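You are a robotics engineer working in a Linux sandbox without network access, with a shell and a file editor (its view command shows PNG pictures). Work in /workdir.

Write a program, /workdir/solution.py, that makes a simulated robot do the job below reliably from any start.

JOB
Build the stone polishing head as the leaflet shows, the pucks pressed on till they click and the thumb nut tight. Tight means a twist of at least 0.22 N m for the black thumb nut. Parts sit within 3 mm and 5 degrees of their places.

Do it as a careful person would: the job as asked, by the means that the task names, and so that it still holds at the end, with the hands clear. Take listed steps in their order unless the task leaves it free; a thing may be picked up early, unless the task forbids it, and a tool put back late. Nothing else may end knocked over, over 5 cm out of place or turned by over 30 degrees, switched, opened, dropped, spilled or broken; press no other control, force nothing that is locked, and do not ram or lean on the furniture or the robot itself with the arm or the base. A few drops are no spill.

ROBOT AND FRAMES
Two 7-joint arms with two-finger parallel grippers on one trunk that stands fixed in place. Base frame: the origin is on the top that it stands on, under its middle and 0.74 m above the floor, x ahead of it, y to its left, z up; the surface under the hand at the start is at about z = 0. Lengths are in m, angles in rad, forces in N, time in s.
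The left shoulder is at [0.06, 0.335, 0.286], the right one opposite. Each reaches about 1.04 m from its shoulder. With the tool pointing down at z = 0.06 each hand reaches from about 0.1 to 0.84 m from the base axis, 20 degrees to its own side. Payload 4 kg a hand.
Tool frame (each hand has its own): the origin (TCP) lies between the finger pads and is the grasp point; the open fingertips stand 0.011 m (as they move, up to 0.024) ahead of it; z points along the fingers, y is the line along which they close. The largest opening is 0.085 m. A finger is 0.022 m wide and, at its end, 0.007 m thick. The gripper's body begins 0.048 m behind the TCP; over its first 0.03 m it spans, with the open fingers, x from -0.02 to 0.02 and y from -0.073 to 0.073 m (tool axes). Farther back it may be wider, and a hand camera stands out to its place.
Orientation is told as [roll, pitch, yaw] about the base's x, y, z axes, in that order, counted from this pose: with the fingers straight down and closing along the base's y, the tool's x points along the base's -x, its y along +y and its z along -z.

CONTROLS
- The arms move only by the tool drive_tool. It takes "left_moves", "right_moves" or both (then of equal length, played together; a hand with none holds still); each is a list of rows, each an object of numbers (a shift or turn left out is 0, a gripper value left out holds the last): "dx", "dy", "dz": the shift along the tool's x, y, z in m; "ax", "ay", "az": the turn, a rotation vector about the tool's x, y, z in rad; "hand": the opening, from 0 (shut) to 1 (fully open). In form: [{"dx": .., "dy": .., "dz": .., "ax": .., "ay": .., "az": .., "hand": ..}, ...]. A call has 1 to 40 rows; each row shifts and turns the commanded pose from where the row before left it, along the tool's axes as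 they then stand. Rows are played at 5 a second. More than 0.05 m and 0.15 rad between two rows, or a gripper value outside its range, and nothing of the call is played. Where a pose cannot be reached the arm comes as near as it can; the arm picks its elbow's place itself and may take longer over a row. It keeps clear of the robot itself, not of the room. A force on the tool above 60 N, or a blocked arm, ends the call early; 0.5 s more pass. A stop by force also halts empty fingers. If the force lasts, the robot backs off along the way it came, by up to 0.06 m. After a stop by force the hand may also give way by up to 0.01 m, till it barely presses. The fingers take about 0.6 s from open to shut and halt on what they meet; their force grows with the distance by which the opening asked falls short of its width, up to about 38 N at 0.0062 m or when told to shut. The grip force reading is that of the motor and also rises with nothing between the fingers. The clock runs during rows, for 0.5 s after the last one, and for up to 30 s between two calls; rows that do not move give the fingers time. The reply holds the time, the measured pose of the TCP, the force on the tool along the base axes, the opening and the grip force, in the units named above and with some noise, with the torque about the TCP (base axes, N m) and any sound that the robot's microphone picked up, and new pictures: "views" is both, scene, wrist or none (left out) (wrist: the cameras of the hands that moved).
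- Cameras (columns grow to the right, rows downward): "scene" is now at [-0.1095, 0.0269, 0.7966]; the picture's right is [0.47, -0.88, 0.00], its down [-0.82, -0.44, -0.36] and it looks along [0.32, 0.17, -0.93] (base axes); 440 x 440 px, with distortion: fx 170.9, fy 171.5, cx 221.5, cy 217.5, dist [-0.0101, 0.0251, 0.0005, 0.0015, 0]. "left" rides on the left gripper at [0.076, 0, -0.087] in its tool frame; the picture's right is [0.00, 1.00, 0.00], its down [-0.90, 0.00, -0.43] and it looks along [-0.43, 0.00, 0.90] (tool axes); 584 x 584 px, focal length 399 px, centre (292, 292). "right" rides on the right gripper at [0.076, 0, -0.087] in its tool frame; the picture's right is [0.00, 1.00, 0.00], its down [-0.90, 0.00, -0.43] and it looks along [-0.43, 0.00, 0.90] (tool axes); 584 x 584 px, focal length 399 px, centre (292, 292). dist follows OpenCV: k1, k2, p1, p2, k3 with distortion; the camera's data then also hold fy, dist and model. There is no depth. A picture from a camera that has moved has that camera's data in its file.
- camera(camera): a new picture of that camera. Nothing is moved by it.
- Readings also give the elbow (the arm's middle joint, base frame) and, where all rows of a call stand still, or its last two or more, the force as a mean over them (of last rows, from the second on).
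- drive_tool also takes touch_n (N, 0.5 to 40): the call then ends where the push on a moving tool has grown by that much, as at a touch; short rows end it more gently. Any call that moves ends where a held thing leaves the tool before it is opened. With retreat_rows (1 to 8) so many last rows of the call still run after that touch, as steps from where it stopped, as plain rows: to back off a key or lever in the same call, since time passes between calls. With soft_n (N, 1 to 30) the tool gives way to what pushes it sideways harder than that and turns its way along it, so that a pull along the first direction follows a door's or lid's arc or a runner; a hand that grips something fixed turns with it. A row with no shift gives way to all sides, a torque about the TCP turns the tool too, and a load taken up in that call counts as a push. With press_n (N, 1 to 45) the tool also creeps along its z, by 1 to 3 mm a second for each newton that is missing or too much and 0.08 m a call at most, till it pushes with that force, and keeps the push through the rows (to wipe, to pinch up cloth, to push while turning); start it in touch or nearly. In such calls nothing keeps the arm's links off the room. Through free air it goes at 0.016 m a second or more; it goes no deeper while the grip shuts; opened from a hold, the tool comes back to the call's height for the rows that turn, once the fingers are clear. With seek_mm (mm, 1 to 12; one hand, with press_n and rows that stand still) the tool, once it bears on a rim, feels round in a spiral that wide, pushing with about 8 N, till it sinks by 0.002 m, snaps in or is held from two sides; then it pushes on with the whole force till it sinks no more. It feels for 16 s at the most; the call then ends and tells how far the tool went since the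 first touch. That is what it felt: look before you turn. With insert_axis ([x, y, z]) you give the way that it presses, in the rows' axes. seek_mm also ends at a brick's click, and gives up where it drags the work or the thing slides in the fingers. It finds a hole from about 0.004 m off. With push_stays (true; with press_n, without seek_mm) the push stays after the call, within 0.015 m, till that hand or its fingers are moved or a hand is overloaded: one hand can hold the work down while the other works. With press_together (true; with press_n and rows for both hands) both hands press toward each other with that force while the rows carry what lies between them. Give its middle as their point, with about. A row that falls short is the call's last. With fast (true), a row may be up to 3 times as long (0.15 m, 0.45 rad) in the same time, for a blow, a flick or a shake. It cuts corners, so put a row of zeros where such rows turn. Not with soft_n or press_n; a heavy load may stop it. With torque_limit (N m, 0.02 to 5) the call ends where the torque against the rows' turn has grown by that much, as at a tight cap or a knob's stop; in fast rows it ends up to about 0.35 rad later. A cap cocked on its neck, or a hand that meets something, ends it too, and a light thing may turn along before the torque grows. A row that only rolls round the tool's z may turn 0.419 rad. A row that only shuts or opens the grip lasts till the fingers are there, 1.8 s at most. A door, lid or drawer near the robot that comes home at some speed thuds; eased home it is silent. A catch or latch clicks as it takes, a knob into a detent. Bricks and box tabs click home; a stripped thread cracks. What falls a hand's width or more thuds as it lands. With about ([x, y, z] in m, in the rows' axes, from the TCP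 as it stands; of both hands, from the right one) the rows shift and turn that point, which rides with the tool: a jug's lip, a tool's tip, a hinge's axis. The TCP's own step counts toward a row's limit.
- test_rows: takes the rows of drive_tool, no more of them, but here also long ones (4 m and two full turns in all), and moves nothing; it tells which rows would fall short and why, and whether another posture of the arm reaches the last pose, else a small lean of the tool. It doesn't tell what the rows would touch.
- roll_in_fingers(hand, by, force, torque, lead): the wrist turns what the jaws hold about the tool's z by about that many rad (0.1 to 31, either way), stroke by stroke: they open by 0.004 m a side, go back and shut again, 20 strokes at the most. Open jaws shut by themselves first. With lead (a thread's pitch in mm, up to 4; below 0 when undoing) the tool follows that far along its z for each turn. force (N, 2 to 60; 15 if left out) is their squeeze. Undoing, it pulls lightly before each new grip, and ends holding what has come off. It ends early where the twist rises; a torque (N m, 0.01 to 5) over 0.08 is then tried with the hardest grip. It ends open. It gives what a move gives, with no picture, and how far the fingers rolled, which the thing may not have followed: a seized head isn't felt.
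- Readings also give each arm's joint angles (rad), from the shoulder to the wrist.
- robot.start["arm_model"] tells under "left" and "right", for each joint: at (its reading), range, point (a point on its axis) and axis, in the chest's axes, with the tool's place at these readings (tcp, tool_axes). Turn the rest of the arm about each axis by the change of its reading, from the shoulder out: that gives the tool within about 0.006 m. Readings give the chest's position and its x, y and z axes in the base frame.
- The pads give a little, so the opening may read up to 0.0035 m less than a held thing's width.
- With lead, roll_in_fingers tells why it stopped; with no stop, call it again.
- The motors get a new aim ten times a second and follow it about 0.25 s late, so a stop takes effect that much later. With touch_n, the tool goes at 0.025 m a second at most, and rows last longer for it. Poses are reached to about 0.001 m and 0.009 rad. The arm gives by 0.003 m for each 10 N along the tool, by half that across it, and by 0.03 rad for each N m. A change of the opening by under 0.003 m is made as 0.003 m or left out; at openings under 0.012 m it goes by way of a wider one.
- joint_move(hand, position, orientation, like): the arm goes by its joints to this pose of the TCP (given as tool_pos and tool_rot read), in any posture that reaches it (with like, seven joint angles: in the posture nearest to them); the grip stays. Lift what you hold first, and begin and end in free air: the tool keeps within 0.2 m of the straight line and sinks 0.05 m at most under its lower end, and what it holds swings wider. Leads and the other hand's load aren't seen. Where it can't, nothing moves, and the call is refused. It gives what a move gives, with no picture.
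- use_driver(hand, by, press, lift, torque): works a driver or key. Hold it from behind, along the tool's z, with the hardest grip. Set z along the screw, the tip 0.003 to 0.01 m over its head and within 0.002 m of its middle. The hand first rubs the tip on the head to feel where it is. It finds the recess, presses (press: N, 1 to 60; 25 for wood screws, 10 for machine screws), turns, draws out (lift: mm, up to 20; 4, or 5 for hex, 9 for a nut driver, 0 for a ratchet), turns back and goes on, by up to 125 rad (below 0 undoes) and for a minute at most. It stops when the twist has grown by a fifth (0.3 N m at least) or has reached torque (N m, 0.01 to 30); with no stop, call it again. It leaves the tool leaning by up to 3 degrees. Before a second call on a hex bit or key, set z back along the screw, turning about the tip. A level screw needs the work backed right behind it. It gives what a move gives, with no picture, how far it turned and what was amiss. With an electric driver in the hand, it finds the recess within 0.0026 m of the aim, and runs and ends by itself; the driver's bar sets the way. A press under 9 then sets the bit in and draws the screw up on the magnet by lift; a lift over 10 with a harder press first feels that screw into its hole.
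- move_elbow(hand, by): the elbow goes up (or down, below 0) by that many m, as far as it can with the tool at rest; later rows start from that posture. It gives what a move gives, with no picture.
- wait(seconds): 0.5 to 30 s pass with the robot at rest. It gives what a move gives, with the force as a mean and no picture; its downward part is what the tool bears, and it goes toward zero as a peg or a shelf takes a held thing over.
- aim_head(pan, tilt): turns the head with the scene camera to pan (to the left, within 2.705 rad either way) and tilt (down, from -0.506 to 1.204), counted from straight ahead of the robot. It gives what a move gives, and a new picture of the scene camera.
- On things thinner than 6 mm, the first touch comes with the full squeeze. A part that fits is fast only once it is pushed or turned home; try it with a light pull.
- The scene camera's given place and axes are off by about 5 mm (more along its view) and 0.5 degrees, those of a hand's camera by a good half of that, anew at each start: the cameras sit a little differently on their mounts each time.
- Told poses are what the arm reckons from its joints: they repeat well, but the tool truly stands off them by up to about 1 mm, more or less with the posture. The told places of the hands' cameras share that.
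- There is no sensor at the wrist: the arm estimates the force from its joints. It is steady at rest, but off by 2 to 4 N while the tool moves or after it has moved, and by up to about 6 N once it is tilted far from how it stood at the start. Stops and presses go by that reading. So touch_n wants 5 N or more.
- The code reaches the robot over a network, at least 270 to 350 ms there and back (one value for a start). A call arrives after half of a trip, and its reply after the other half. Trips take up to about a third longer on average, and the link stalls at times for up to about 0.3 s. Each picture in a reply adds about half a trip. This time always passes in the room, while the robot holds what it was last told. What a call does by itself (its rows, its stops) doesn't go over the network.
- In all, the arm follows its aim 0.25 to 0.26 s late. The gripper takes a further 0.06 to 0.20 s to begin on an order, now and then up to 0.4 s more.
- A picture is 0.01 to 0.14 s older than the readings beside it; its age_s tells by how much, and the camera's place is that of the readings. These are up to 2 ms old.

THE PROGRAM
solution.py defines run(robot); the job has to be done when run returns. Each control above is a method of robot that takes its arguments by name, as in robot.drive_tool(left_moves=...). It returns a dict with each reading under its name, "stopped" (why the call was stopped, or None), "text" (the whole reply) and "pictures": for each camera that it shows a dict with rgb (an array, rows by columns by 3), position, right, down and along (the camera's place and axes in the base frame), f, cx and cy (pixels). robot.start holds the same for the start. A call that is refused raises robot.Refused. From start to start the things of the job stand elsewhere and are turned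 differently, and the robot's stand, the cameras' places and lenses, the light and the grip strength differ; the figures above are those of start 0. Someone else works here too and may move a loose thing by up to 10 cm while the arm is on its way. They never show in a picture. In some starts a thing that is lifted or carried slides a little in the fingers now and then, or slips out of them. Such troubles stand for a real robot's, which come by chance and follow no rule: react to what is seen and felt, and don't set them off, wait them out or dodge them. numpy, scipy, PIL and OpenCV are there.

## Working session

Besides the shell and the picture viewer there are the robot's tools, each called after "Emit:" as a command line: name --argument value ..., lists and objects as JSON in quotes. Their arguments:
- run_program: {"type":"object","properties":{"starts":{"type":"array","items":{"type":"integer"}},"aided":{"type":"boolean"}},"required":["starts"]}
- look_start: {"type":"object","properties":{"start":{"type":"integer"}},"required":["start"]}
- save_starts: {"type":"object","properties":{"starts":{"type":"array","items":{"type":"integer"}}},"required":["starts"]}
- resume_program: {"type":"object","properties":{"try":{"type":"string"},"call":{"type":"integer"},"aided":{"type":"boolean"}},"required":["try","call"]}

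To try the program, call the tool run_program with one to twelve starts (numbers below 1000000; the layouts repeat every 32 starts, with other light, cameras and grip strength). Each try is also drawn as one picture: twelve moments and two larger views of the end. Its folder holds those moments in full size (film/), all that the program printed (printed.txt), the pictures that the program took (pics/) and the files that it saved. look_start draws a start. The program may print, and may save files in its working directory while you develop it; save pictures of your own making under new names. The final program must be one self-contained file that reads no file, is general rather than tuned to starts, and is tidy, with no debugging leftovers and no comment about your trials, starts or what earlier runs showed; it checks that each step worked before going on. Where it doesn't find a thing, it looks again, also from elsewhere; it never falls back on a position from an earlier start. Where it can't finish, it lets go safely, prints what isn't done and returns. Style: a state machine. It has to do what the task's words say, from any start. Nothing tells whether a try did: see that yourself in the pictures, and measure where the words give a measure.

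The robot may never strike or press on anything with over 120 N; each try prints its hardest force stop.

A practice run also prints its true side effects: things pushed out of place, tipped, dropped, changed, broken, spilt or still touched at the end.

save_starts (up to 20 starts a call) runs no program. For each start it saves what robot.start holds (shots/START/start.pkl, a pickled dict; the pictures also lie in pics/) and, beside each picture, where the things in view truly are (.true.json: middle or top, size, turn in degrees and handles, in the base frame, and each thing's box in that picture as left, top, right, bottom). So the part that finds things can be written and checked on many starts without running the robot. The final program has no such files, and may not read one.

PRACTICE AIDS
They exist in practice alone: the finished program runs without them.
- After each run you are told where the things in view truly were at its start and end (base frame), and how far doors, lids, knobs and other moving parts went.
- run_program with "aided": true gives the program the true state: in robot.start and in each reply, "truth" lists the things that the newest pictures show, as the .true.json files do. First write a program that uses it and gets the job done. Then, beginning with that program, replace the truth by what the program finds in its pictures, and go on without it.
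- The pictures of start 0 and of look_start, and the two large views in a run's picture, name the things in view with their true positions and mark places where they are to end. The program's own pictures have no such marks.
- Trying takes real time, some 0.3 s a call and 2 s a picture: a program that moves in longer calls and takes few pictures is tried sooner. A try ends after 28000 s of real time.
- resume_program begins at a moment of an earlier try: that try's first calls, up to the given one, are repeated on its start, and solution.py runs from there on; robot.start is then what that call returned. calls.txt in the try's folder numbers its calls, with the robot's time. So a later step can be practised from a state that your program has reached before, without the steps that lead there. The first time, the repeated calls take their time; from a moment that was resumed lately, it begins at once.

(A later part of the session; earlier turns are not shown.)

```bash
cd /workdir; cat src/b_vision.py
```

```text
# -------------------------------------------------------------------- vision

def chroma(rgb):
    """Brightness, and red and blue against green on a log scale."""
    smooth = cv2.GaussianBlur(rgb.astype(np.float32), (0, 0), 1.0)
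    log = np.log(smooth + 6)
    return smooth, np.stack([log[..., 0] - log[..., 1], log[..., 2] - log[..., 1]], axis=-1)


def wood_tone(pictures):
    """The chroma of the table top in one camera's pictures: the most orange of their common colours."""
    smooth, tones = chroma(np.vstack([picture['rgb'] for picture in pictures]))
    tones = tones[(smooth[..., 1] > 45) & (tones[..., 0] < 0.45) & (tones[..., 1] > -0.7)]
    orange = tones @ [0.5, -0.87]
    tone = tones[orange > np.percentile(orange, 80)].mean(axis=0)
    for _ in range(6):
        tone = tones[length(tones - tone) < 0.09].mean(axis=0)
    return tone


class View:
    """A picture with its camera.  `clear` tells the pixels that the own hand leaves free."""

    def __init__(self, picture, tone, mount=(0,) * 6):
        self.rgb = picture['rgb'].astype(np.float32)
        left, _, right = np.linalg.svd(np.column_stack([picture[axis] for axis in ('right', 'down', 'along')]))
        self.told = make_place(picture['position'], left @ right)
        self.place = self.told @ offset(mount)
        self.focal = picture['f']
        self.centre = np.array([picture['cx'], picture['cy']]) - 0.5
        self.clear = np.zeros(self.rgb.shape[:2], bool)
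        self.clear[3:-3, 3:-3] = True
        self.colours = self._classify(tone)

    def _classify(self, tone):
        smooth, tones = chroma(self.rgb)
        red, blue = np.moveaxis(tones - tone, -1, 0)
        orange = 0.5 * red - 0.87 * blue
        wood = (abs(0.87 * red + 0.5 * blue) < 0.08) & (orange > -0.14) & (orange < 0.2)
        light = smooth[..., 1] / (np.median(smooth[wood, 1]) if wood.any() else 110)
        glare = smooth[..., :2].min(axis=-1) > 235
        colours = {'wood': wood & ~glare, 'red': (red > 0.3) & (blue > -0.25),
                   'green': (red < -0.33) & (blue < 0.2), 'blue': (blue > 0.44) & (red < -0.24),
                   'brass': (blue < -0.26) & (red < 0.3) | glare}
        colours['steel'] = (orange < -0.17) & ~colours['green'] & ~colours['blue'] | glare
        colours['dark'] = colours['steel'] & (light < 0.65) | (light < 0.2)
        colours['bristle'] = (orange < -0.08) & ~colours['green'] & ~colours['blue']
        return colours

    @property
    def eye(self):
        return self.place[:3, 3]

    def project(self, points, place=None):
        place = self.place if place is None else place
        local = (points - place[:3, 3]) @ place[:3, :3]
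        flat = np.clip(local[..., :2] / np.maximum(local[..., 2:], 1e-3), -4, 4)
        return flat * self.focal + self.centre

    def read(self, layer, pixels):
        """The values of a layer at the pixels; those outside read as its border."""
        index = np.clip(np.rint(pixels), 0, np.array(layer.shape[::-1]) - 1).astype(int)
        return layer[index[..., 1], index[..., 0]]

    def shows(self, colour, points):
        return self.read(self.colours[colour] & self.clear, self.project(points))

    def without(self, place, hulls, margin):
        """A copy of `clear` without the hulls of these sets of points, grown by a margin in pixels."""
        covered = np.zeros(self.clear.shape, np.uint8)
        for points in hulls:
            pixels = np.rint(self.project(apply(place, points))).astype(np.int32)
            cv2.fillConvexPoly(covered, cv2.convexHull(pixels), 1)
        return self.clear & ~cv2.dilate(covered, np.ones((2 * margin + 1,) * 2, np.uint8)).astype(bool)

    def cover(self, centres, radius):
        """Takes balls round these points, such as an arm's links, out of `clear`."""
        covered = np.zeros(self.clear.shape, np.uint8)
        depths = (centres - self.eye) @ self.place[:3, 2]
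        for centre, depth in zip(centres[depths > 0.04], depths[depths > 0.04]):
            size = self.focal * radius * length(centre - self.eye) / depth ** 2
            if length(centre - self.eye) < 2.2 * depth:
                cv2.circle(covered, np.rint(self.project(centre)).astype(int).tolist(), int(size), 1, -1)
        self.clear &= covered == 0

    def contrast(self, colour, known):
        """A layer that is up to 1 where a colour stands out, -1 where it is not, and 0 on the known things."""
        clear = np.all([self.clear] + [self.without(thing.place, thing.kind.shape.corners(), 3) for thing in known], 0)
        shown = 1.0 * (self.colours[colour] & clear)
        common = excess(cv2.GaussianBlur(shown, (0, 0), 40), 0.3) / 0.7
        return cv2.GaussianBlur(np.where(self.colours[colour], shown - common, -1.0 * self.clear), (0, 0), 1.0)

    def edge_strength(self, pixels, normals, reach):
        """The colour gradient across each edge point, at steps of half a pixel within the reach."""
        steps = np.arange(-2 * reach - 4, 2 * reach + 5) / 2
        across = pixels[:, None] + normals[:, None] * steps[:, None]
        along = normals[:, None, ::-1] * [1, -1]
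        profile = sum(cv2.remap(self.rgb, (across + k * along).astype(np.float32), None, cv2.INTER_LINEAR,
                                borderMode=cv2.BORDER_REPLICATE) for k in (-1.2, 0, 1.2)) / 3
        profile = 2 * profile - 1.3 * profile.mean(axis=-1, keepdims=True)  # Hue counts more than shade.
        return 2 * length(ndimage.gaussian_filter1d(profile, 1.2, axis=1, order=1))[:, 4:-4]


def match(view, shape, place, span, step, yaws=(0.0,), least=0.65):
    """Shifts and turns a shape till its marks best show their colours.  Gives (score, place).

    At least the share `least` of the marks has to be in view for a full score.
    """
    shifts = np.arange(-round(span / step), round(span / step) + 1) * step
    shifts = lattice(shifts, shifts, (0,))
    best = (0.0, place)
    for yaw in yaws:
        turned = place @ level(yaw=yaw)
        eye = apply(inverse(turned), view.eye)
        shares = []
        for colour, points in shape.marks:
            pixels = view.project(apply(turned, points[~shape.hides(points, eye)]) + shifts[:, None])
            seen = view.read(view.clear, pixels)
            hits = (view.read(view.colours[colour], pixels) & seen).sum(axis=1)
            shares.append(hits / np.maximum(seen.sum(axis=1), least * seen.shape[1] + 1e-6))
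        scores = np.prod(shares, axis=0)
        if scores.max() > best[0]:
            top = shifts[scores.argmax()]
            plateau = (scores > 0.97 * scores.max()) & (length(shifts - top) < 4 * step)
            best = (scores.max(), level(*shifts[plateau].mean(axis=0)) @ turned)
    return best


def candidates(view, kind):
    """Points of the table over which a patch of the kind's colour and size lies."""
    colour, inner, outer, height = kind.patch
    cell = 0.002 if outer < 0.05 else 0.004
    ticks = np.arange(-0.5, 0.5, cell)
    middle = view.eye + view.place[:3, 2] * view.eye[2] / max(-view.place[2, 2], 0.7)
    ground = np.stack(np.broadcast_arrays(middle[0] + ticks[:, None], middle[1] + ticks, height), axis=-1)
    patch = view.shows(colour, ground).astype(np.float32)
    side = np.arange(-int(outer / cell) - 10, int(outer / cell) + 11) * cell
    radius = np.hypot(side[:, None], side)
    inside = (radius >= inner) & (radius <= outer)
    beyond = (radius > outer + 5 * cell) & (radius < outer + 10 * cell)
    response = cv2.filter2D(patch, -1, inside / inside.sum() - beyond / beyond.sum(), borderType=cv2.BORDER_CONSTANT)
    peaks = (response > 0.3) & (response == ndimage.maximum_filter(response, 15))
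    return ground[peaks][np.argsort(-response[peaks])][:, :2]


def spot(view, kind):
    """The score and place of each thing of a kind that a picture shows standing on the table."""
    found, tried = [], []
    for point in candidates(view, kind):
        if len(tried) == 14 or any(length(point - other) < 0.025 for other in tried):
            continue
        tried.append(point)
        place = level(*point)
        if kind is BRUSH:
            _, place = match(view, kind.shape, place, 0.045, 0.005, np.arange(24) * TURN / 24)
        yaws = np.arange(-3, 4) * 0.05 if kind is BRUSH else (0.0,)
        score, place = match(view, kind.shape, place, 0.01, 0.0015, yaws)
        if score > 0.4:
            found.append((score, place))
    found.sort(key=lambda sighting: -sighting[0])
    return [(score, place) for i, (score, place) in enumerate(found)
            if all(length(place[:2, 3] - better[:2, 3]) > 1.2 * kind.radius for _, better in found[:i])]


class Edges:
    """The points on a shape's edges that a view can see."""

    def __init__(self, view, shape, place, clear=None):
        clear = view.clear if clear is None else clear
        keep = view.read(clear, view.project(apply(place, shape.points)))
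        keep[keep] = ~shape.hides(shape.points[keep], apply(inverse(place), view.eye))
        self.view, self.points, self.tangents = view, shape.points[keep], shape.tangents[keep]

    def linearise(self, project, count):
        """Pixels, normals and the motion across the edge per unit of each of the parameters."""
        pixels = project(self.points, np.zeros(count))
        along = project(self.points + self.tangents * 1e-4, np.zeros(count)) - pixels
        normals = unit(along[:, ::-1] * [1, -1])
        motion = [((project(self.points, step) - pixels) * normals).sum(axis=1) for step in np.eye(count) * 1e-5]
        return pixels, normals, np.transpose(motion) / 1e-5

    def misses(self, pixels, normals, reach):
        """How far the picture's edge lies from each point, and how much that counts."""
        strength = self.view.edge_strength(pixels, normals, reach)
        peak = strength.argmax(axis=1)
        inner = np.clip(peak, 1, 4 * reach - 1)
        before, top, after = (strength[np.arange(len(peak)), inner + k] for k in (-1, 0, 1))
        miss = (inner + 0.5 * (before - after) / np.minimum(before - 2 * top + after, -1e-6)) / 2 - reach
        sure = (peak == inner) * np.clip((top - 2.5) / 6, 0, 1)
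        return np.where(sure > 0, miss, 0), sure


def robust_step(motion, miss, sure, prior, sigma):
    """The least-squares step that removes the misses, with a pull of the parameters back by `prior`."""
    free = sigma > 0
    step = np.zeros(len(sigma))
    for scale in (2.0, 1.0, 0.6, 0.6):
        weights = 0.2 * sure / (1 + ((miss - motion @ step) / scale) ** 2)
        weighted = motion[:, free].T * weights
        step[free] = np.linalg.solve(weighted @ motion[:, free] + np.diag(sigma[free] ** -2.0),
                                     weighted @ miss - prior[free] / sigma[free] ** 2)
    return step


Fit = namedtuple('Fit', 'place share')


def fit(view, shape, place, span, sigma, clear=None):
    """Lays a shape's edges on the picture's.  Gives the place and the share of edge points that agree.

    span and sigma hold, for the three shifts and three turns in the shape's frame, how far
    to search and how far the place may be off (0: not at all).
    """
    span, sigma, moved = np.array(span, float), np.array(sigma, float), np.zeros(6)
    edges = Edges(view, shape, place, clear)
    if len(edges.points) < 12:
        return Fit(place, 0.0)

    def project(points, step):
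        return view.project(apply(place @ offset(moved + step), points))

    for _ in range(2):
        pixels, normals, motion = edges.linearise(project, 6)
        travel = np.percentile(abs(motion), 90, axis=0) * span
        most = 15 if np.count_nonzero(span) < 3 else 8
        counts = np.minimum(np.ceil(travel), most).astype(int)
        steps = lattice(*[np.linspace(-s, s, 2 * n + 1) for s, n in zip(span, counts)])
        shifts = steps @ motion.T
        reach = int(abs(shifts).max()) + 2
        strength = view.edge_strength(pixels, normals, reach)
        strength = strength / (strength + 12)
        strength = ndimage.gaussian_filter1d(strength, max(1.0, travel.max() / most), axis=1)
        scores = strength[np.arange(len(pixels)), np.rint(2 * (shifts + reach)).astype(int)].sum(axis=1)
        moved += steps[scores.argmax()]
        span = span * 1.5 / np.maximum(counts, 1.5)
    edges = Edges(view, shape, place @ offset(moved), clear)
    if len(edges.points) < 12:
        return Fit(place, 0.0)
    for reach in (3, 2, 2, 2):
        pixels, normals, motion = edges.linearise(project, 6)
        miss, sure = edges.misses(pixels, normals, reach)
        moved += robust_step(motion, miss, sure, moved, sigma)
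    tolerance = np.clip(0.6 * MM * view.focal / length(view.eye - place[:3, 3]), 1.0, 1.7)
    return Fit(place @ offset(moved), np.mean((sure > 0.15) & (abs(miss) < tolerance)))


def best_turn(view, shape, place, period, clear=None):
    """The place, turned about its z so that the shape's edges meet the strongest edges of the picture."""
    def strength(turned):
        edges = Edges(view, shape, turned, clear)
        if len(edges.points) < 12:
            return 0.0
        pixels, normals, _ = edges.linearise(lambda points, _: view.project(apply(turned, points)), 1)
        peaks = view.edge_strength(pixels, normals, 2).max(axis=1)
        return np.mean(peaks / (peaks + 12))

    return max((place @ level(yaw=yaw) for yaw in np.arange(-period / 2, period / 2, 0.03)), key=strength)


def fit_at_any_depth(view, kind, shape, place):
    """Fits a thing in the view of a camera that may sit a centimetre off along its axis."""
    turn, fits = 0.1 * bool(kind.period), []
    for depth in np.linspace(-0.012, 0.012, 7):
        _, start = match(view, kind.shape, level(*depth * view.place[:3, 2]) @ place, 0.012, 0.0015)
        fits.append(fit(view, shape, start, (0.003, 0.003, 0, 0, 0, turn), (0.01, 0.01, 0.01, 0.01, 0.01, turn)))
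    return max(fits, key=lambda found: found.share)


def find_astray(views, kind, centre, known, floor):
    """Searches all places and leans near a point for a part whose colour the known things do not account for.

    floor gives the height of what is known to stand under any points.  Gives the share of the
    part that shows its colour, and its place.
    """
    random = np.random.default_rng(0)
    points, normals = kind.shape.faces(kind.patch[1], *kind.band)
    middle = level(*points.mean(axis=0))
    layers = [view.contrast(kind.patch[0], [thing for thing in known if thing.kind.patch[0] == kind.patch[0]])
              for view in views]

    def agreement(places, count, strictness):
        """The area in the pictures that speaks for each place, and the whole area that the part covers."""
        chosen = random.choice(len(points), count)
        axes = places[:, :3, :3].transpose(0, 2, 1)
        spots, facing = places[:, None, :3, 3] + points[chosen] @ axes, normals[chosen] @ axes
        areas = np.array([excess((facing * (view.eye - spots)).sum(axis=-1), 0) / length(view.eye - spots) ** 3
                          for view in views])
        values = np.array([view.read(layer, view.project(spots)) for view, layer in zip(views, layers)])
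        values = np.maximum(values, -strictness) - 2 * (spots[..., 2] < floor(spots) - 0.002)
        return (areas * values).mean(axis=(0, 2)), areas.mean(axis=(0, 2))

    def scatter(count, lean, yaw):
        leans = Rotation.from_rotvec(random.normal(size=(count, 3)) * (lean, lean, 0))
        return (leans * Rotation.from_rotvec(random.normal(size=(count, 3)) * (0, 0, yaw))).as_matrix()

    seeds = np.r_[centre[:2], 0] + random.uniform((-0.2, -0.2, 0), (0.2, 0.2, 0.08), (300000, 3))
    seeds = seeds[seeds[:, 2] > floor(seeds)]
    seeds = seeds[np.argsort(-sum(view.read(layer, view.project(seeds)) for view, layer in zip(views, layers)))]
    seeds, axes = seeds[np.geomspace(20, 4000, 8000).astype(int) - 20], scatter(8000, 0.6, 9)
    places = make_place(seeds - (axes @ random.choice(points, 8000)[..., None])[..., 0], axes)
    for spread, strictness in zip(np.geomspace(0.01, 0.0004, 30), np.linspace(0.1, 1.5, 30)):
        best = places[np.argsort(-agreement(places, 300, strictness)[0])[:int(20 + 12000 * spread)]]
        turn = spread / max(kind.radius, 0.025)
        steps = make_place(random.normal(size=(700, 3)) * spread / 2, scatter(700, turn, turn))
        places = np.vstack([best, random.choice(best, 700) @ middle @ steps @ inverse(middle)])
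    scores, areas = agreement(best, 3000, 1)
    place = best[scores.argmax()]
    if place[2, 2] < 0 and kind not in (PUCK, BRUSH):  # The others look the same both ways up.
        place = place @ middle @ offset([0, 0, 0, np.pi, 0, 0]) @ inverse(middle)
    return (scores / areas)[scores.argmax()], place


def fit_mount(views, shape, places, guess, turn):
    """Finds how the camera sits on its mount from several views of one thing on the table.

    places holds where each view by itself puts the thing, and turn how far its yaw may be off.
    Gives the mount's error, the thing's place and the share of edge points that agree.
    """
    sigma = np.array([0.003, 0.003, 0.005, 0.006, 0.006, 0.006, 0.01, 0.01, 0.0003, 0.002, 0.002, turn])
    edges = [Edges(view, shape, place) for view, place in zip(views, places)]
    state = np.zeros(12)
    for round_ in range(7):
        rows = []
        for edge, place in zip(edges, places):
            def project(points, step, view=edge.view):
                total = state + step
                return view.project(apply(guess @ offset(total[6:]), points), view.told @ offset(total[:6]))

            pixels, normals, motion = edge.linearise(project, 12)
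            if round_ < 3:
                miss = ((edge.view.project(apply(place, edge.points)) - pixels) * normals).sum(axis=1)
                rows.append((motion, miss, np.ones(len(miss))))
            else:
                rows.append((motion, *edge.misses(pixels, normals, 2)))
        motion, miss, sure = (np.concatenate(column) for column in zip(*rows))
        state += robust_step(motion, miss, sure, state, sigma)
    return state[:6], guess @ offset(state[6:]), np.mean((sure > 0.15) & (abs(miss) < 1.0))
```

```bash
cd /workdir; cat src/c_arm.py src/d_table.py
```

```text
# ---------------------------------------------------------------------- arms

UPPER_ARM, FOREARM, HAND_LENGTH, LINK_RADIUS = 0.4208, 0.3143, 0.3095, 0.05
ROW_SHIFT, ROW_TURN = 0.045, 0.14
FINGERS_DOWN = np.diag([-1.0, 1.0, -1.0])


class Setback(Exception):
    """A step did not work; the state machine recovers from it."""


def tool_axes(poses):
    heading, tilt = np.moveaxis(np.asarray(poses, float)[..., 3:], -1, 0)
    cos, sin = np.cos(heading), np.sin(heading)
    x = np.stack([cos * np.cos(tilt), sin * np.cos(tilt), -np.sin(tilt)], axis=-1)
    y = np.stack([sin, -cos, np.zeros_like(heading)], axis=-1)
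    return np.stack([x, y, np.cross(x, y)], axis=-1)


def pose_place(poses):
    return make_place(poses[..., :3], tool_axes(poses))


def place_pose(places):
    """The nearest poses to these places; the line along which the fingers close is level in a pose."""
    heading, tilt = wrap(bearing(places[..., :3, 1]) + TURN / 4), np.arctan2(-places[..., 2, 0], -places[..., 2, 2])
    return np.concatenate([places[..., :3, 3], np.stack([heading, tilt], axis=-1)], axis=-1)


def raised(poses, height):
    return poses + np.array([0, 0, height, 0, 0])


def difference(start, end):
    """The shift and the rotation vector, in the axes of start, that lead to end."""
    step = inverse(start) @ end
    return np.r_[step[:3, 3], Rotation.from_matrix(step[:3, :3]).as_rotvec()]


def corner_angle(side, other_side, opposite):
    return np.arccos(np.clip((side ** 2 + other_side ** 2 - opposite ** 2) / (2 * side * other_side), -1, 1))


class Body:
    """The link to the robot, with its newest readings."""

    def __init__(self, robot):
        self.robot, self.readings = robot, dict(robot.start)
        self.clicked = False  # set when a click is heard
        self.arms = [Arm(self, 'left'), Arm(self, 'right')]

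    def call(self, control, **arguments):
        try:
            reply = getattr(self.robot, control)(**arguments)
        except self.robot.Refused as refusal:
            raise Setback(f'{control} was refused: {refusal}') from refusal
        self.readings.update(reply)
        self.clicked |= any('heard' in line and ('snap' in line or 'click' in line)
                            for line in reply['text'].splitlines())
        return reply


class Arm:
    """One arm with its hand and camera."""

    def __init__(self, body, name):
        self.body, self.name, self.side = body, name, 1 if name == 'left' else -1
        joints = body.readings['arm_model'][name]['point']
        self.shoulder = np.add(body.readings['chest position'], [*joints[0][:2], joints[1][2]])
        self.tone = None
        self.mount = np.zeros(6)
        self.calibrated = False

    def reading(self, name):
        return self.body.readings[f'{self.name}_{name}']

    @property
    def place(self):
        axes = Rotation.from_euler('xyz', self.reading('tool_rot')).as_matrix() @ FINGERS_DOWN
        return make_place(self.reading('tool_pos'), axes)

    @property
    def pose(self):
        return place_pose(self.place)

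    @property
    def opening(self):
        return self.reading('grip_width')

    @property
    def wrist(self):
        return apply(self.place, np.array([0, 0, -HAND_LENGTH]))

    # What poses would be like.

    def posture(self, poses):
        """The joint angles (n x 7) that give these poses with the elbow straight up, and the wrists."""
        axes = tool_axes(poses)
        wrists = poses[:, :3] - HAND_LENGTH * axes[..., 2] - self.shoulder
        span, azimuth = length(wrists), bearing(wrists)
        lean = np.arccos(wrists[:, 2] / span) - corner_angle(UPPER_ARM, span, FOREARM)
        bend = np.pi - corner_angle(UPPER_ARM, FOREARM, span)
        rest = Rotation.from_euler('ZY', np.c_[azimuth, lean + bend]).inv().as_matrix() @ axes
        joints = np.c_[-azimuth, lean, 0 * lean, bend, bearing(rest[:, :2, 2]), np.arccos(rest[:, 2, 2].clip(-1, 1)),
                       np.arctan2(-rest[:, 2, 1], rest[:, 2, 0])]
        joints[:, ::2] *= self.side
        return joints, wrists

    def strain(self, poses):
        """How awkward the poses are for the joints; infinite where they are out of reach."""
        joints, wrists = self.posture(poses)
        swing, _, _, _, roll, pitch, twist = abs(joints.T)
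        span = length(wrists)
        possible = ((span > 0.248) & (span < 0.726) & (length(wrists[:, :2]) > 0.17)
                    & (swing < 2.9) & (roll < 1.4) & (pitch < 1.98) & (twist < 2.7))
        strain = (0.06 * twist ** 2 + 2 * excess(twist, 2.2) + 2 * excess(0.3, pitch) + excess(roll, 0.6)
                  + excess(swing, 2.2) + 20 * excess(span, 0.69) + 20 * excess(0.26, span))
        return np.where(possible, strain, np.inf)

    def costs(self, poses, points, relief):
        """Strain plus the risk that the links, or these points of the tool frame, touch something."""
        flat = poses.reshape(-1, 5)
        costs = self.strain(flat) if len(flat) else np.zeros(0)
        reached = flat[np.isfinite(costs)]
        if len(reached):
            joints, wrists = self.posture(reached)
            azimuth, lean = bearing(wrists), joints[:, 1]
            elbows = UPPER_ARM * np.c_[direction(azimuth) * np.sin(lean)[:, None], np.cos(lean)]
            across = np.c_[direction(azimuth + TURN / 4), 0 * lean]
            links = [self.shoulder + elbows + share * (wrists - elbows) + side * LINK_RADIUS * across
                     for share in np.linspace(0, 1, 8) for side in (-1, 0, 1)]
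            links = np.stack(links, axis=1) - [0, 0, LINK_RADIUS]
            swung = self.shoulder + np.stack([elbows + side * 0.13 * across for side in (-1, 1)], axis=1)
            hands = reached[:, None, :3] + points @ tool_axes(reached).transpose(0, 2, 1)
            costs[np.isfinite(costs)] += (
                relief.risk(np.hstack([hands, links])) + relief.overhang(np.hstack([hands[:, ::5], links, swung]))
                + sum(arm.crowding(hands if arm is self else np.hstack([hands, links])) for arm in self.body.arms))
        return costs.reshape(poses.shape[:-1])

    def crowding(self, points):
        """For each set of points, the risk of meeting this arm's shoulder."""
        gaps = np.where(points[..., 2] > 0.21, length(points[..., :2] - self.shoulder[:2]), 1).min(axis=-1)
        return np.where(gaps < 0.084, np.inf, 30 * excess(0.105, gaps))

    def around(self, azimuth, radius, height, twist=0.0, tilt=0.0):
        """The pose whose wrist lies in that direction from the shoulder, that far out and that high."""
        pose = np.r_[self.shoulder[:2] + radius * direction(azimuth), height, azimuth - twist, tilt]
        pose[:3] += HAND_LENGTH * tool_axes(pose)[:, 2]
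        return pose

    # Moves.

    def rows(self, places, pace=ROW_SHIFT, spin=ROW_TURN):
        """Rows that lead from where the tool is through these places."""
        rows, start = [], self.place
        for end in places:
            step = difference(start, end)
            count = int(max(length(step[:3]) / pace, length(step[3:]) / spin)) + 1
            stations = [start @ offset(step * k / count) for k in range(count + 1)]
            rows += [dict(zip(('dx', 'dy', 'dz', 'ax', 'ay', 'az'), difference(*pair).tolist()))
                     for pair in zip(stations, stations[1:])]
            start = end
        return rows

    def play(self, rows, **options):
        reply = self.body.call('drive_tool', **{f'{self.name}_moves': rows}, **options)
        if 'out of reach' in reply['text']:
            raise Setback(f'the {self.name} arm fell short')
        return reply

    def move(self, *places, pace=ROW_SHIFT, **options):
        """Moves through free air and comes to rest."""
        reply = self.play(self.rows(places, pace) + [{}], **options)
        if reply['stopped']:
            raise Setback(reply['stopped'])

    def rise(self, height):
        self.move(level(z=height) @ self.place, pace=0.015)

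    def follow(self, legs):
        """Moves along a route, and keeps the elbow from swinging out."""
        if legs is None:
            raise Setback(f'no clear way for the {self.name} hand')
        for leg in legs:
            self.move(*[pose_place(pose) for pose in leg])
            across = direction(bearing(self.wrist - self.shoulder) + TURN / 4)
            if abs((self.reading('elbow') - self.shoulder)[:2] @ across) > 0.05:
                self.body.call('move_elbow', hand=self.name, by=0.2)

    def jump(self, pose):
        """Goes by the joints to a pose high over the table, with the elbow straight up."""
        orientation = Rotation.from_matrix(tool_axes(pose) @ FINGERS_DOWN).as_euler('xyz')
        self.body.call('joint_move', hand=self.name, position=pose[:3].tolist(), orientation=orientation.tolist(),
                       like=self.posture(pose[None])[0][0].tolist())

    def lower(self, depth, force=8.0, pace=0.004):
        """Goes straight down till the push on the tool has grown by that force.  Tells if it has."""
        rows = self.rows([level(z=-depth) @ self.place], max(pace, depth / 36))
        return bool(self.play(rows + [{}], touch_n=force)['stopped'])

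    def seek(self, force):
        """From a touch, feels round for the way in, and pushes straight down till the load bears again."""
        self.play([{}] * 3, press_n=force, seek_mm=3, insert_axis=(-self.place[2, :3]).tolist())

    def press(self, force):
        """From a touch, pushes down till it clicks, gives way or bears that force, and eases off again."""
        floor, most = self.place[2, 3] - 0.004, self.reading('ft_force')[2] + force
        down, up = (self.rows([level(z=step) @ self.place]) for step in (-0.003, 0.003))
        for count in range(1, 14):
            stopped = self.play(down + [{}] * 2)['stopped']
            if stopped or self.body.clicked or self.reading('ft_force')[2] > most or self.place[2, 3] < floor:
                break
        self.play(up * (1 if stopped else count) + [{}])

    def swing(self, centre, angle, end=None, **options):
        """Turns the tool about the vertical through a point, while it drifts to the place `end`."""
        def arc(start, share):
            return level(*centre, 0, angle * share) @ level(*-centre) @ start

        drift = np.zeros(6) if end is None else difference(self.place, arc(end, -1))
        shares = np.linspace(0, 1, int(abs(angle) / 0.13) + 2)[1:]
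        places = [arc(self.place @ offset(drift * share), share) for share in shares]
        return self.play(self.rows(places) + [{}], **options)

    def grip(self, opening):
        self.play([{'hand': min(opening / FULL_OPENING, 1.0)}])

    def pause(self):
        self.play([{}] * 3)

    # Pictures.

    def picture(self):
        """A picture of the hand's camera, taken at rest, with the readings that belong to it."""
        return self.play([{}], views='wrist')['pictures'][self.name], dict(self.body.readings)

    def view(self, picture, readings):
        """The view of a picture, without the pixels that the robot itself may cover."""
        view = View(picture, self.tone, self.mount)
        tool = view.told @ inverse(CAMERA)
        fingers = finger_pieces(readings[f'{self.name}_grip_width'])
        view.clear = view.without(tool, fingers, 4 if self.calibrated else 16)
        for arm in self.body.arms:
            axes = Rotation.from_euler('xyz', readings[f'{arm.name}_tool_rot']).as_matrix() @ FINGERS_DOWN
            tip = np.array(readings[f'{arm.name}_tool_pos'])
            chain = [arm.shoulder * [1, 1, 0.12], arm.shoulder, readings[f'{arm.name}_elbow'],
                     tip - HAND_LENGTH * axes[:, 2], tip]
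            for start, end in list(zip(chain, chain[1:]))[:2 if arm is self else 4]:
                view.cover(np.linspace(start, end, 14), LINK_RADIUS)
        return view

    def look(self):
        return self.view(*self.picture())


# --------------------------------------------------------------------- table

CELL = 0.0025
GROUND = np.stack(np.broadcast_arrays(np.arange(-0.35, 1.15, CELL)[:, None], np.arange(-1.1, 1.25, CELL), 0.0), axis=-1)
TRUNK = Shape().tube(0, 50, 0, 90).add(Shape().tube(0, 30, 0, 900), level(-0.015))
ARM_FOOT = Shape().tube(0, 56, 0, 400)


def cells(points):
    """The index into the maps of the cells under these points."""
    index = np.rint((points[..., :2] - GROUND[0, 0, :2]) / CELL).astype(np.int32)
    return index[..., 0].clip(0, GROUND.shape[0] - 1), index[..., 1].clip(0, GROUND.shape[1] - 1)


def window(centre, radius):
    low, high = cells(centre[:2] - radius), cells(centre[:2] + radius)
    return slice(low[0], high[0] + 1), slice(low[1], high[1] + 1)


def grown(layer, count):
    return cv2.dilate(layer, cv2.getStructuringElement(cv2.MORPH_ELLIPSE, (2 * count + 1,) * 2))


class Relief:
    """How high things stand on the table, and where the table ends."""

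    def __init__(self, heights, unexplained, outline):
        self.heights = heights
        self.walls = outline[outline[:, 0] > -0.6]  # The robot's back is to the open room.
        self.solid = grown(heights, 1)
        self.near = [grown(np.maximum(heights, 0.022 * unexplained, dtype=np.float32), 1),
                     grown(heights, 3), grown(heights, 6)]

    def risk(self, points):
        """For each set of points: infinite if one is inside a thing, else the more the nearer they come."""
        index, height = cells(points), points[..., 2]
        risk = sum(weight * (height < layer[index]).any(axis=-1) for weight, layer in zip((0.4, 0.7, 0.2), self.near))
        return np.where((height < self.solid[index]).any(axis=-1), np.inf, risk)

    def overhang(self, points):
        """For each set of points, the risk of reaching past the table's edge, where a wall may stand."""
        beyond = (points[..., :2] @ self.walls[:, :2].T + self.walls[:, 2]).max(axis=(-2, -1), initial=-1)
        return np.minimum(60 * excess(beyond, -0.025), 6 + beyond)


# worth: how well it was seen.  Below SURE it may be something else that looks alike.
Thing = namedtuple('Thing', 'kind place worth')
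SURE = 0.33


def sighting(view, kind, score, found):
    return Thing(kind, found.place, score * found.share ** 2 / length(found.place[:3, 3] - view.eye))


def overlap(thing, other):
    return length(thing.place[:2, 3] - other.place[:2, 3]) < 0.8 * (thing.kind.radius + other.kind.radius)


class Table:
    """What the cameras have shown of the table and of the things on it."""

    def __init__(self, arms):
        self.arms = arms
        self.seen = np.zeros(GROUND.shape[:2], bool)
        self.wood = np.zeros(GROUND.shape[:2], bool)
        self.doubt = np.ones(GROUND.shape[:2], np.float32)
        self.outline = np.array([[0.0, 0.0, -1.0]])
        self.leaflets = []
        self.things = []
        self.disc = None
        self.head = disc_shape()  # with the parts that are on it
        self.mounted = []
        self.surveyed = False

    def inside(self, points, margin=0.0):
        return (points[..., :2] @ self.outline[:, :2].T + self.outline[:, 2]).max(axis=-1) < -margin

    def map_wood(self, view):
        pixels = view.project(GROUND)
        seen = view.read(view.clear, pixels) & (length(GROUND - view.eye) < 2.3 * view.eye[2])
        wood = view.read(ndimage.binary_opening(view.colours['wood'], iterations=2), pixels) & seen
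        self.seen |= seen
        self.wood |= wood
        near = length(GROUND - view.eye) < 0.65
        self.doubt *= np.where(seen & near, np.where(wood, 0.03, 0.4), np.where(wood, 0.3, 1))

    def map_furniture(self):
        """Finds the table's outline and the leaflets that stand on it."""
        labels, count = ndimage.label(ndimage.binary_opening(self.wood, iterations=4))
        large = np.flatnonzero(np.bincount(labels.ravel())[1:] * CELL ** 2 > 0.03) + 1
        if not len(large):
            raise Setback('the table is not in view')
        top = np.isin(labels, large)
        hull = cv2.convexHull(GROUND[top & ~ndimage.binary_erosion(top)][:, :2].astype(np.float32))
        self.outline = ConvexHull(cv2.approxPolyDP(hull, 0.006, True)[:, 0]).equations
        rim = GROUND[(top & ~ndimage.binary_erosion(top) & self.inside(GROUND, 0.03))][::5, :2]
        self.leaflets = []
        for _ in range(2):
            if not len(rim):
                break
            score, best = self._leaflet_match(np.c_[rim, np.zeros(len(rim))], lattice((0,), (0,), np.arange(90) * TURN / 90))
            for size in (0.004, 0.0015):
                ticks = np.arange(-5, 6) * size
                score, best = self._leaflet_match(best + lattice(ticks, ticks, (0,)), lattice((0,), (0,), 2.5 * ticks))
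            if score > 1.05:
                self.leaflets.append(level(*best[:2], 0, best[2]))
                rim = rim[length(rim - apply(self.leaflets[-1], np.array([0.1, 0, 0]))[:2]) > 0.4]

    def _leaflet_match(self, starts, turns):
        """The best of the places (x, y, yaw) for a straight foot with wood before and beside it."""
        along = np.linspace(-0.204, 0.204, 18)
        front, back = lattice((-0.005, -0.012), along), lattice((0.004, 0.04, 0.08), along)
        beside = np.array([(x, side * (0.215 + x)) for x in (0.005, 0.015, 0.03) for side in (-1, 1)])
        best = (-np.inf, None)
        for turn in turns:
            places = starts + turn
            axes = level(yaw=places[0, 2])[:2, :2]
            front_at, back_at, beside_at = (cells(places[:, None, :2] + points @ axes.T) for points in (front, back, beside))
            scores = (self.wood[front_at].sum(axis=1) / np.maximum(self.seen[front_at].sum(axis=1), 20)
                      + 0.5 * self.wood[beside_at].mean(axis=1) - 3 * self.wood[back_at].mean(axis=1)
                      - excess(0.5, self.seen[back_at].mean(axis=1)))
            if scores.max() > best[0]:
                best = (scores.max(), places[scores.argmax()])
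        return best

    def note(self, *views):
        """Brings the places of the disc and of the loose parts up to date with these views."""
        if self.disc is None:
            discs = [thing for view in views for thing in self._things_in(view, DISC)]
            if discs:
                disc = max(discs, key=lambda thing: thing.worth)
                self.disc, self.things = disc.place, self.others(disc)
        for view in views:
            for thing in list(self.things):
                pixels = view.project(apply(thing.place, thing.kind.shape.marks[0][1]))
                if view.read(view.clear & view.colours['wood'], pixels).mean() > 0.7 and thing.kind is not SPLASH:
                    self.lose(thing)
            for thing in [thing for kind in PARTS for thing in self._things_in(view, kind)]:
                if all(thing.worth > 0.8 * other.worth for other in self.things if overlap(thing, other)):
                    self.add(thing)

    def _is_free(self, point, radius):
        on_disc = self.disc is not None and length(point[:2] - self.disc[:2, 3]) < DISC.radius + radius
        on_leaflet = any(leaflet_top(apply(inverse(place), point)[:2]) for place in self.leaflets)
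        return self.inside(point) and not on_disc and not on_leaflet

    def _things_in(self, view, kind):
        shape, turn = self.shape_of(kind), 0.1 * bool(kind.period)
        for score, place in spot(view, kind):
            if self._is_free(place[:3, 3], kind.radius):
                if kind in (DISC, NUT):
                    place = best_turn(view, shape, place, kind.period)
                found = fit(view, shape, place, (0.004, 0.004, 0, 0, 0, turn), (0.005, 0.005, 0, 0, 0, turn))
                if found.share > 0.3:
                    yield sighting(view, kind, score, found)

    def astray(self, views, kind, centre):
        """A part of this kind that the views show leaning or lying on something near a point, or None."""
        if len(views) < 2 or self.disc is None:
            return None
        known = [Thing(step.kind, self.disc @ step.site, 1.0) for step in self.mounted] + self.all_of(*PARTS)
        floor = ndimage.minimum_filter(self.heights(), 3)
        share, place = find_astray(views, kind, centre, known, lambda points: floor[cells(points)])
        print('   astray', kind.name, round(share, 2), place[:3, 3].round(3), round(np.degrees(np.arccos(place[2, 2]))))  # DEBUG
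        return Thing(kind, place, 1.0) if share > 0.2 else None

    def mount(self, step, place):
        self.head.add(step.kind.shape, place)
        self.mounted.append(step)

    def shape_of(self, kind):
        return self.head if kind is DISC else kind.shape

    def others(self, thing):
        return [other for other in self.things if thing is None or not overlap(thing, other)]

    def add(self, thing):
        self.things = self.others(thing) + [thing]

    def remove(self, thing):
        self.things = self.others(thing)

    def lose(self, thing):
        if thing.kind is DISC:
            self.disc = None
        else:
            self.remove(thing)
        self.suspect(thing.place[:3, 3])

    def suspect(self, point):
        """Makes the surroundings of a point the next to be searched."""
        self.doubt += 20 * np.exp(-(length(GROUND[..., :2] - point[:2]) / 0.11) ** 2)

    def all_of(self, *kinds):
        return [thing for thing in self.things if thing.kind in kinds and thing.worth > SURE]

    def heights(self, without=None):
        standing = [(TRUNK.top, level(), 0.08)] + [(ARM_FOOT.top, level(*arm.shoulder[:2]), 0.08) for arm in self.arms]
        standing += [(leaflet_top, place, 0.3) for place in self.leaflets]
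        standing += [(thing.kind.shape.top, thing.place, 0.12) for thing in self.others(without)]
        if self.disc is not None:
            standing.append((self.head.top, self.disc, 0.12))
        heights = np.zeros(GROUND.shape[:2], np.float32)
        for top, place, radius in standing:
            part = window(place[:3, 3], radius)
            heights[part] = np.maximum(heights[part], top(apply(inverse(place), GROUND[part])[..., :2]))
        return heights

    def unexplained(self):
        """The cells that were never seen bare and that no known thing accounts for."""
        return grown((self.wood | (self.heights() > 0)).astype(np.uint8), 4) == 0

    def relief(self, without=None):
        return Relief(self.heights(without), grown(self.unexplained().astype(np.uint8), 4), self.outline)
```

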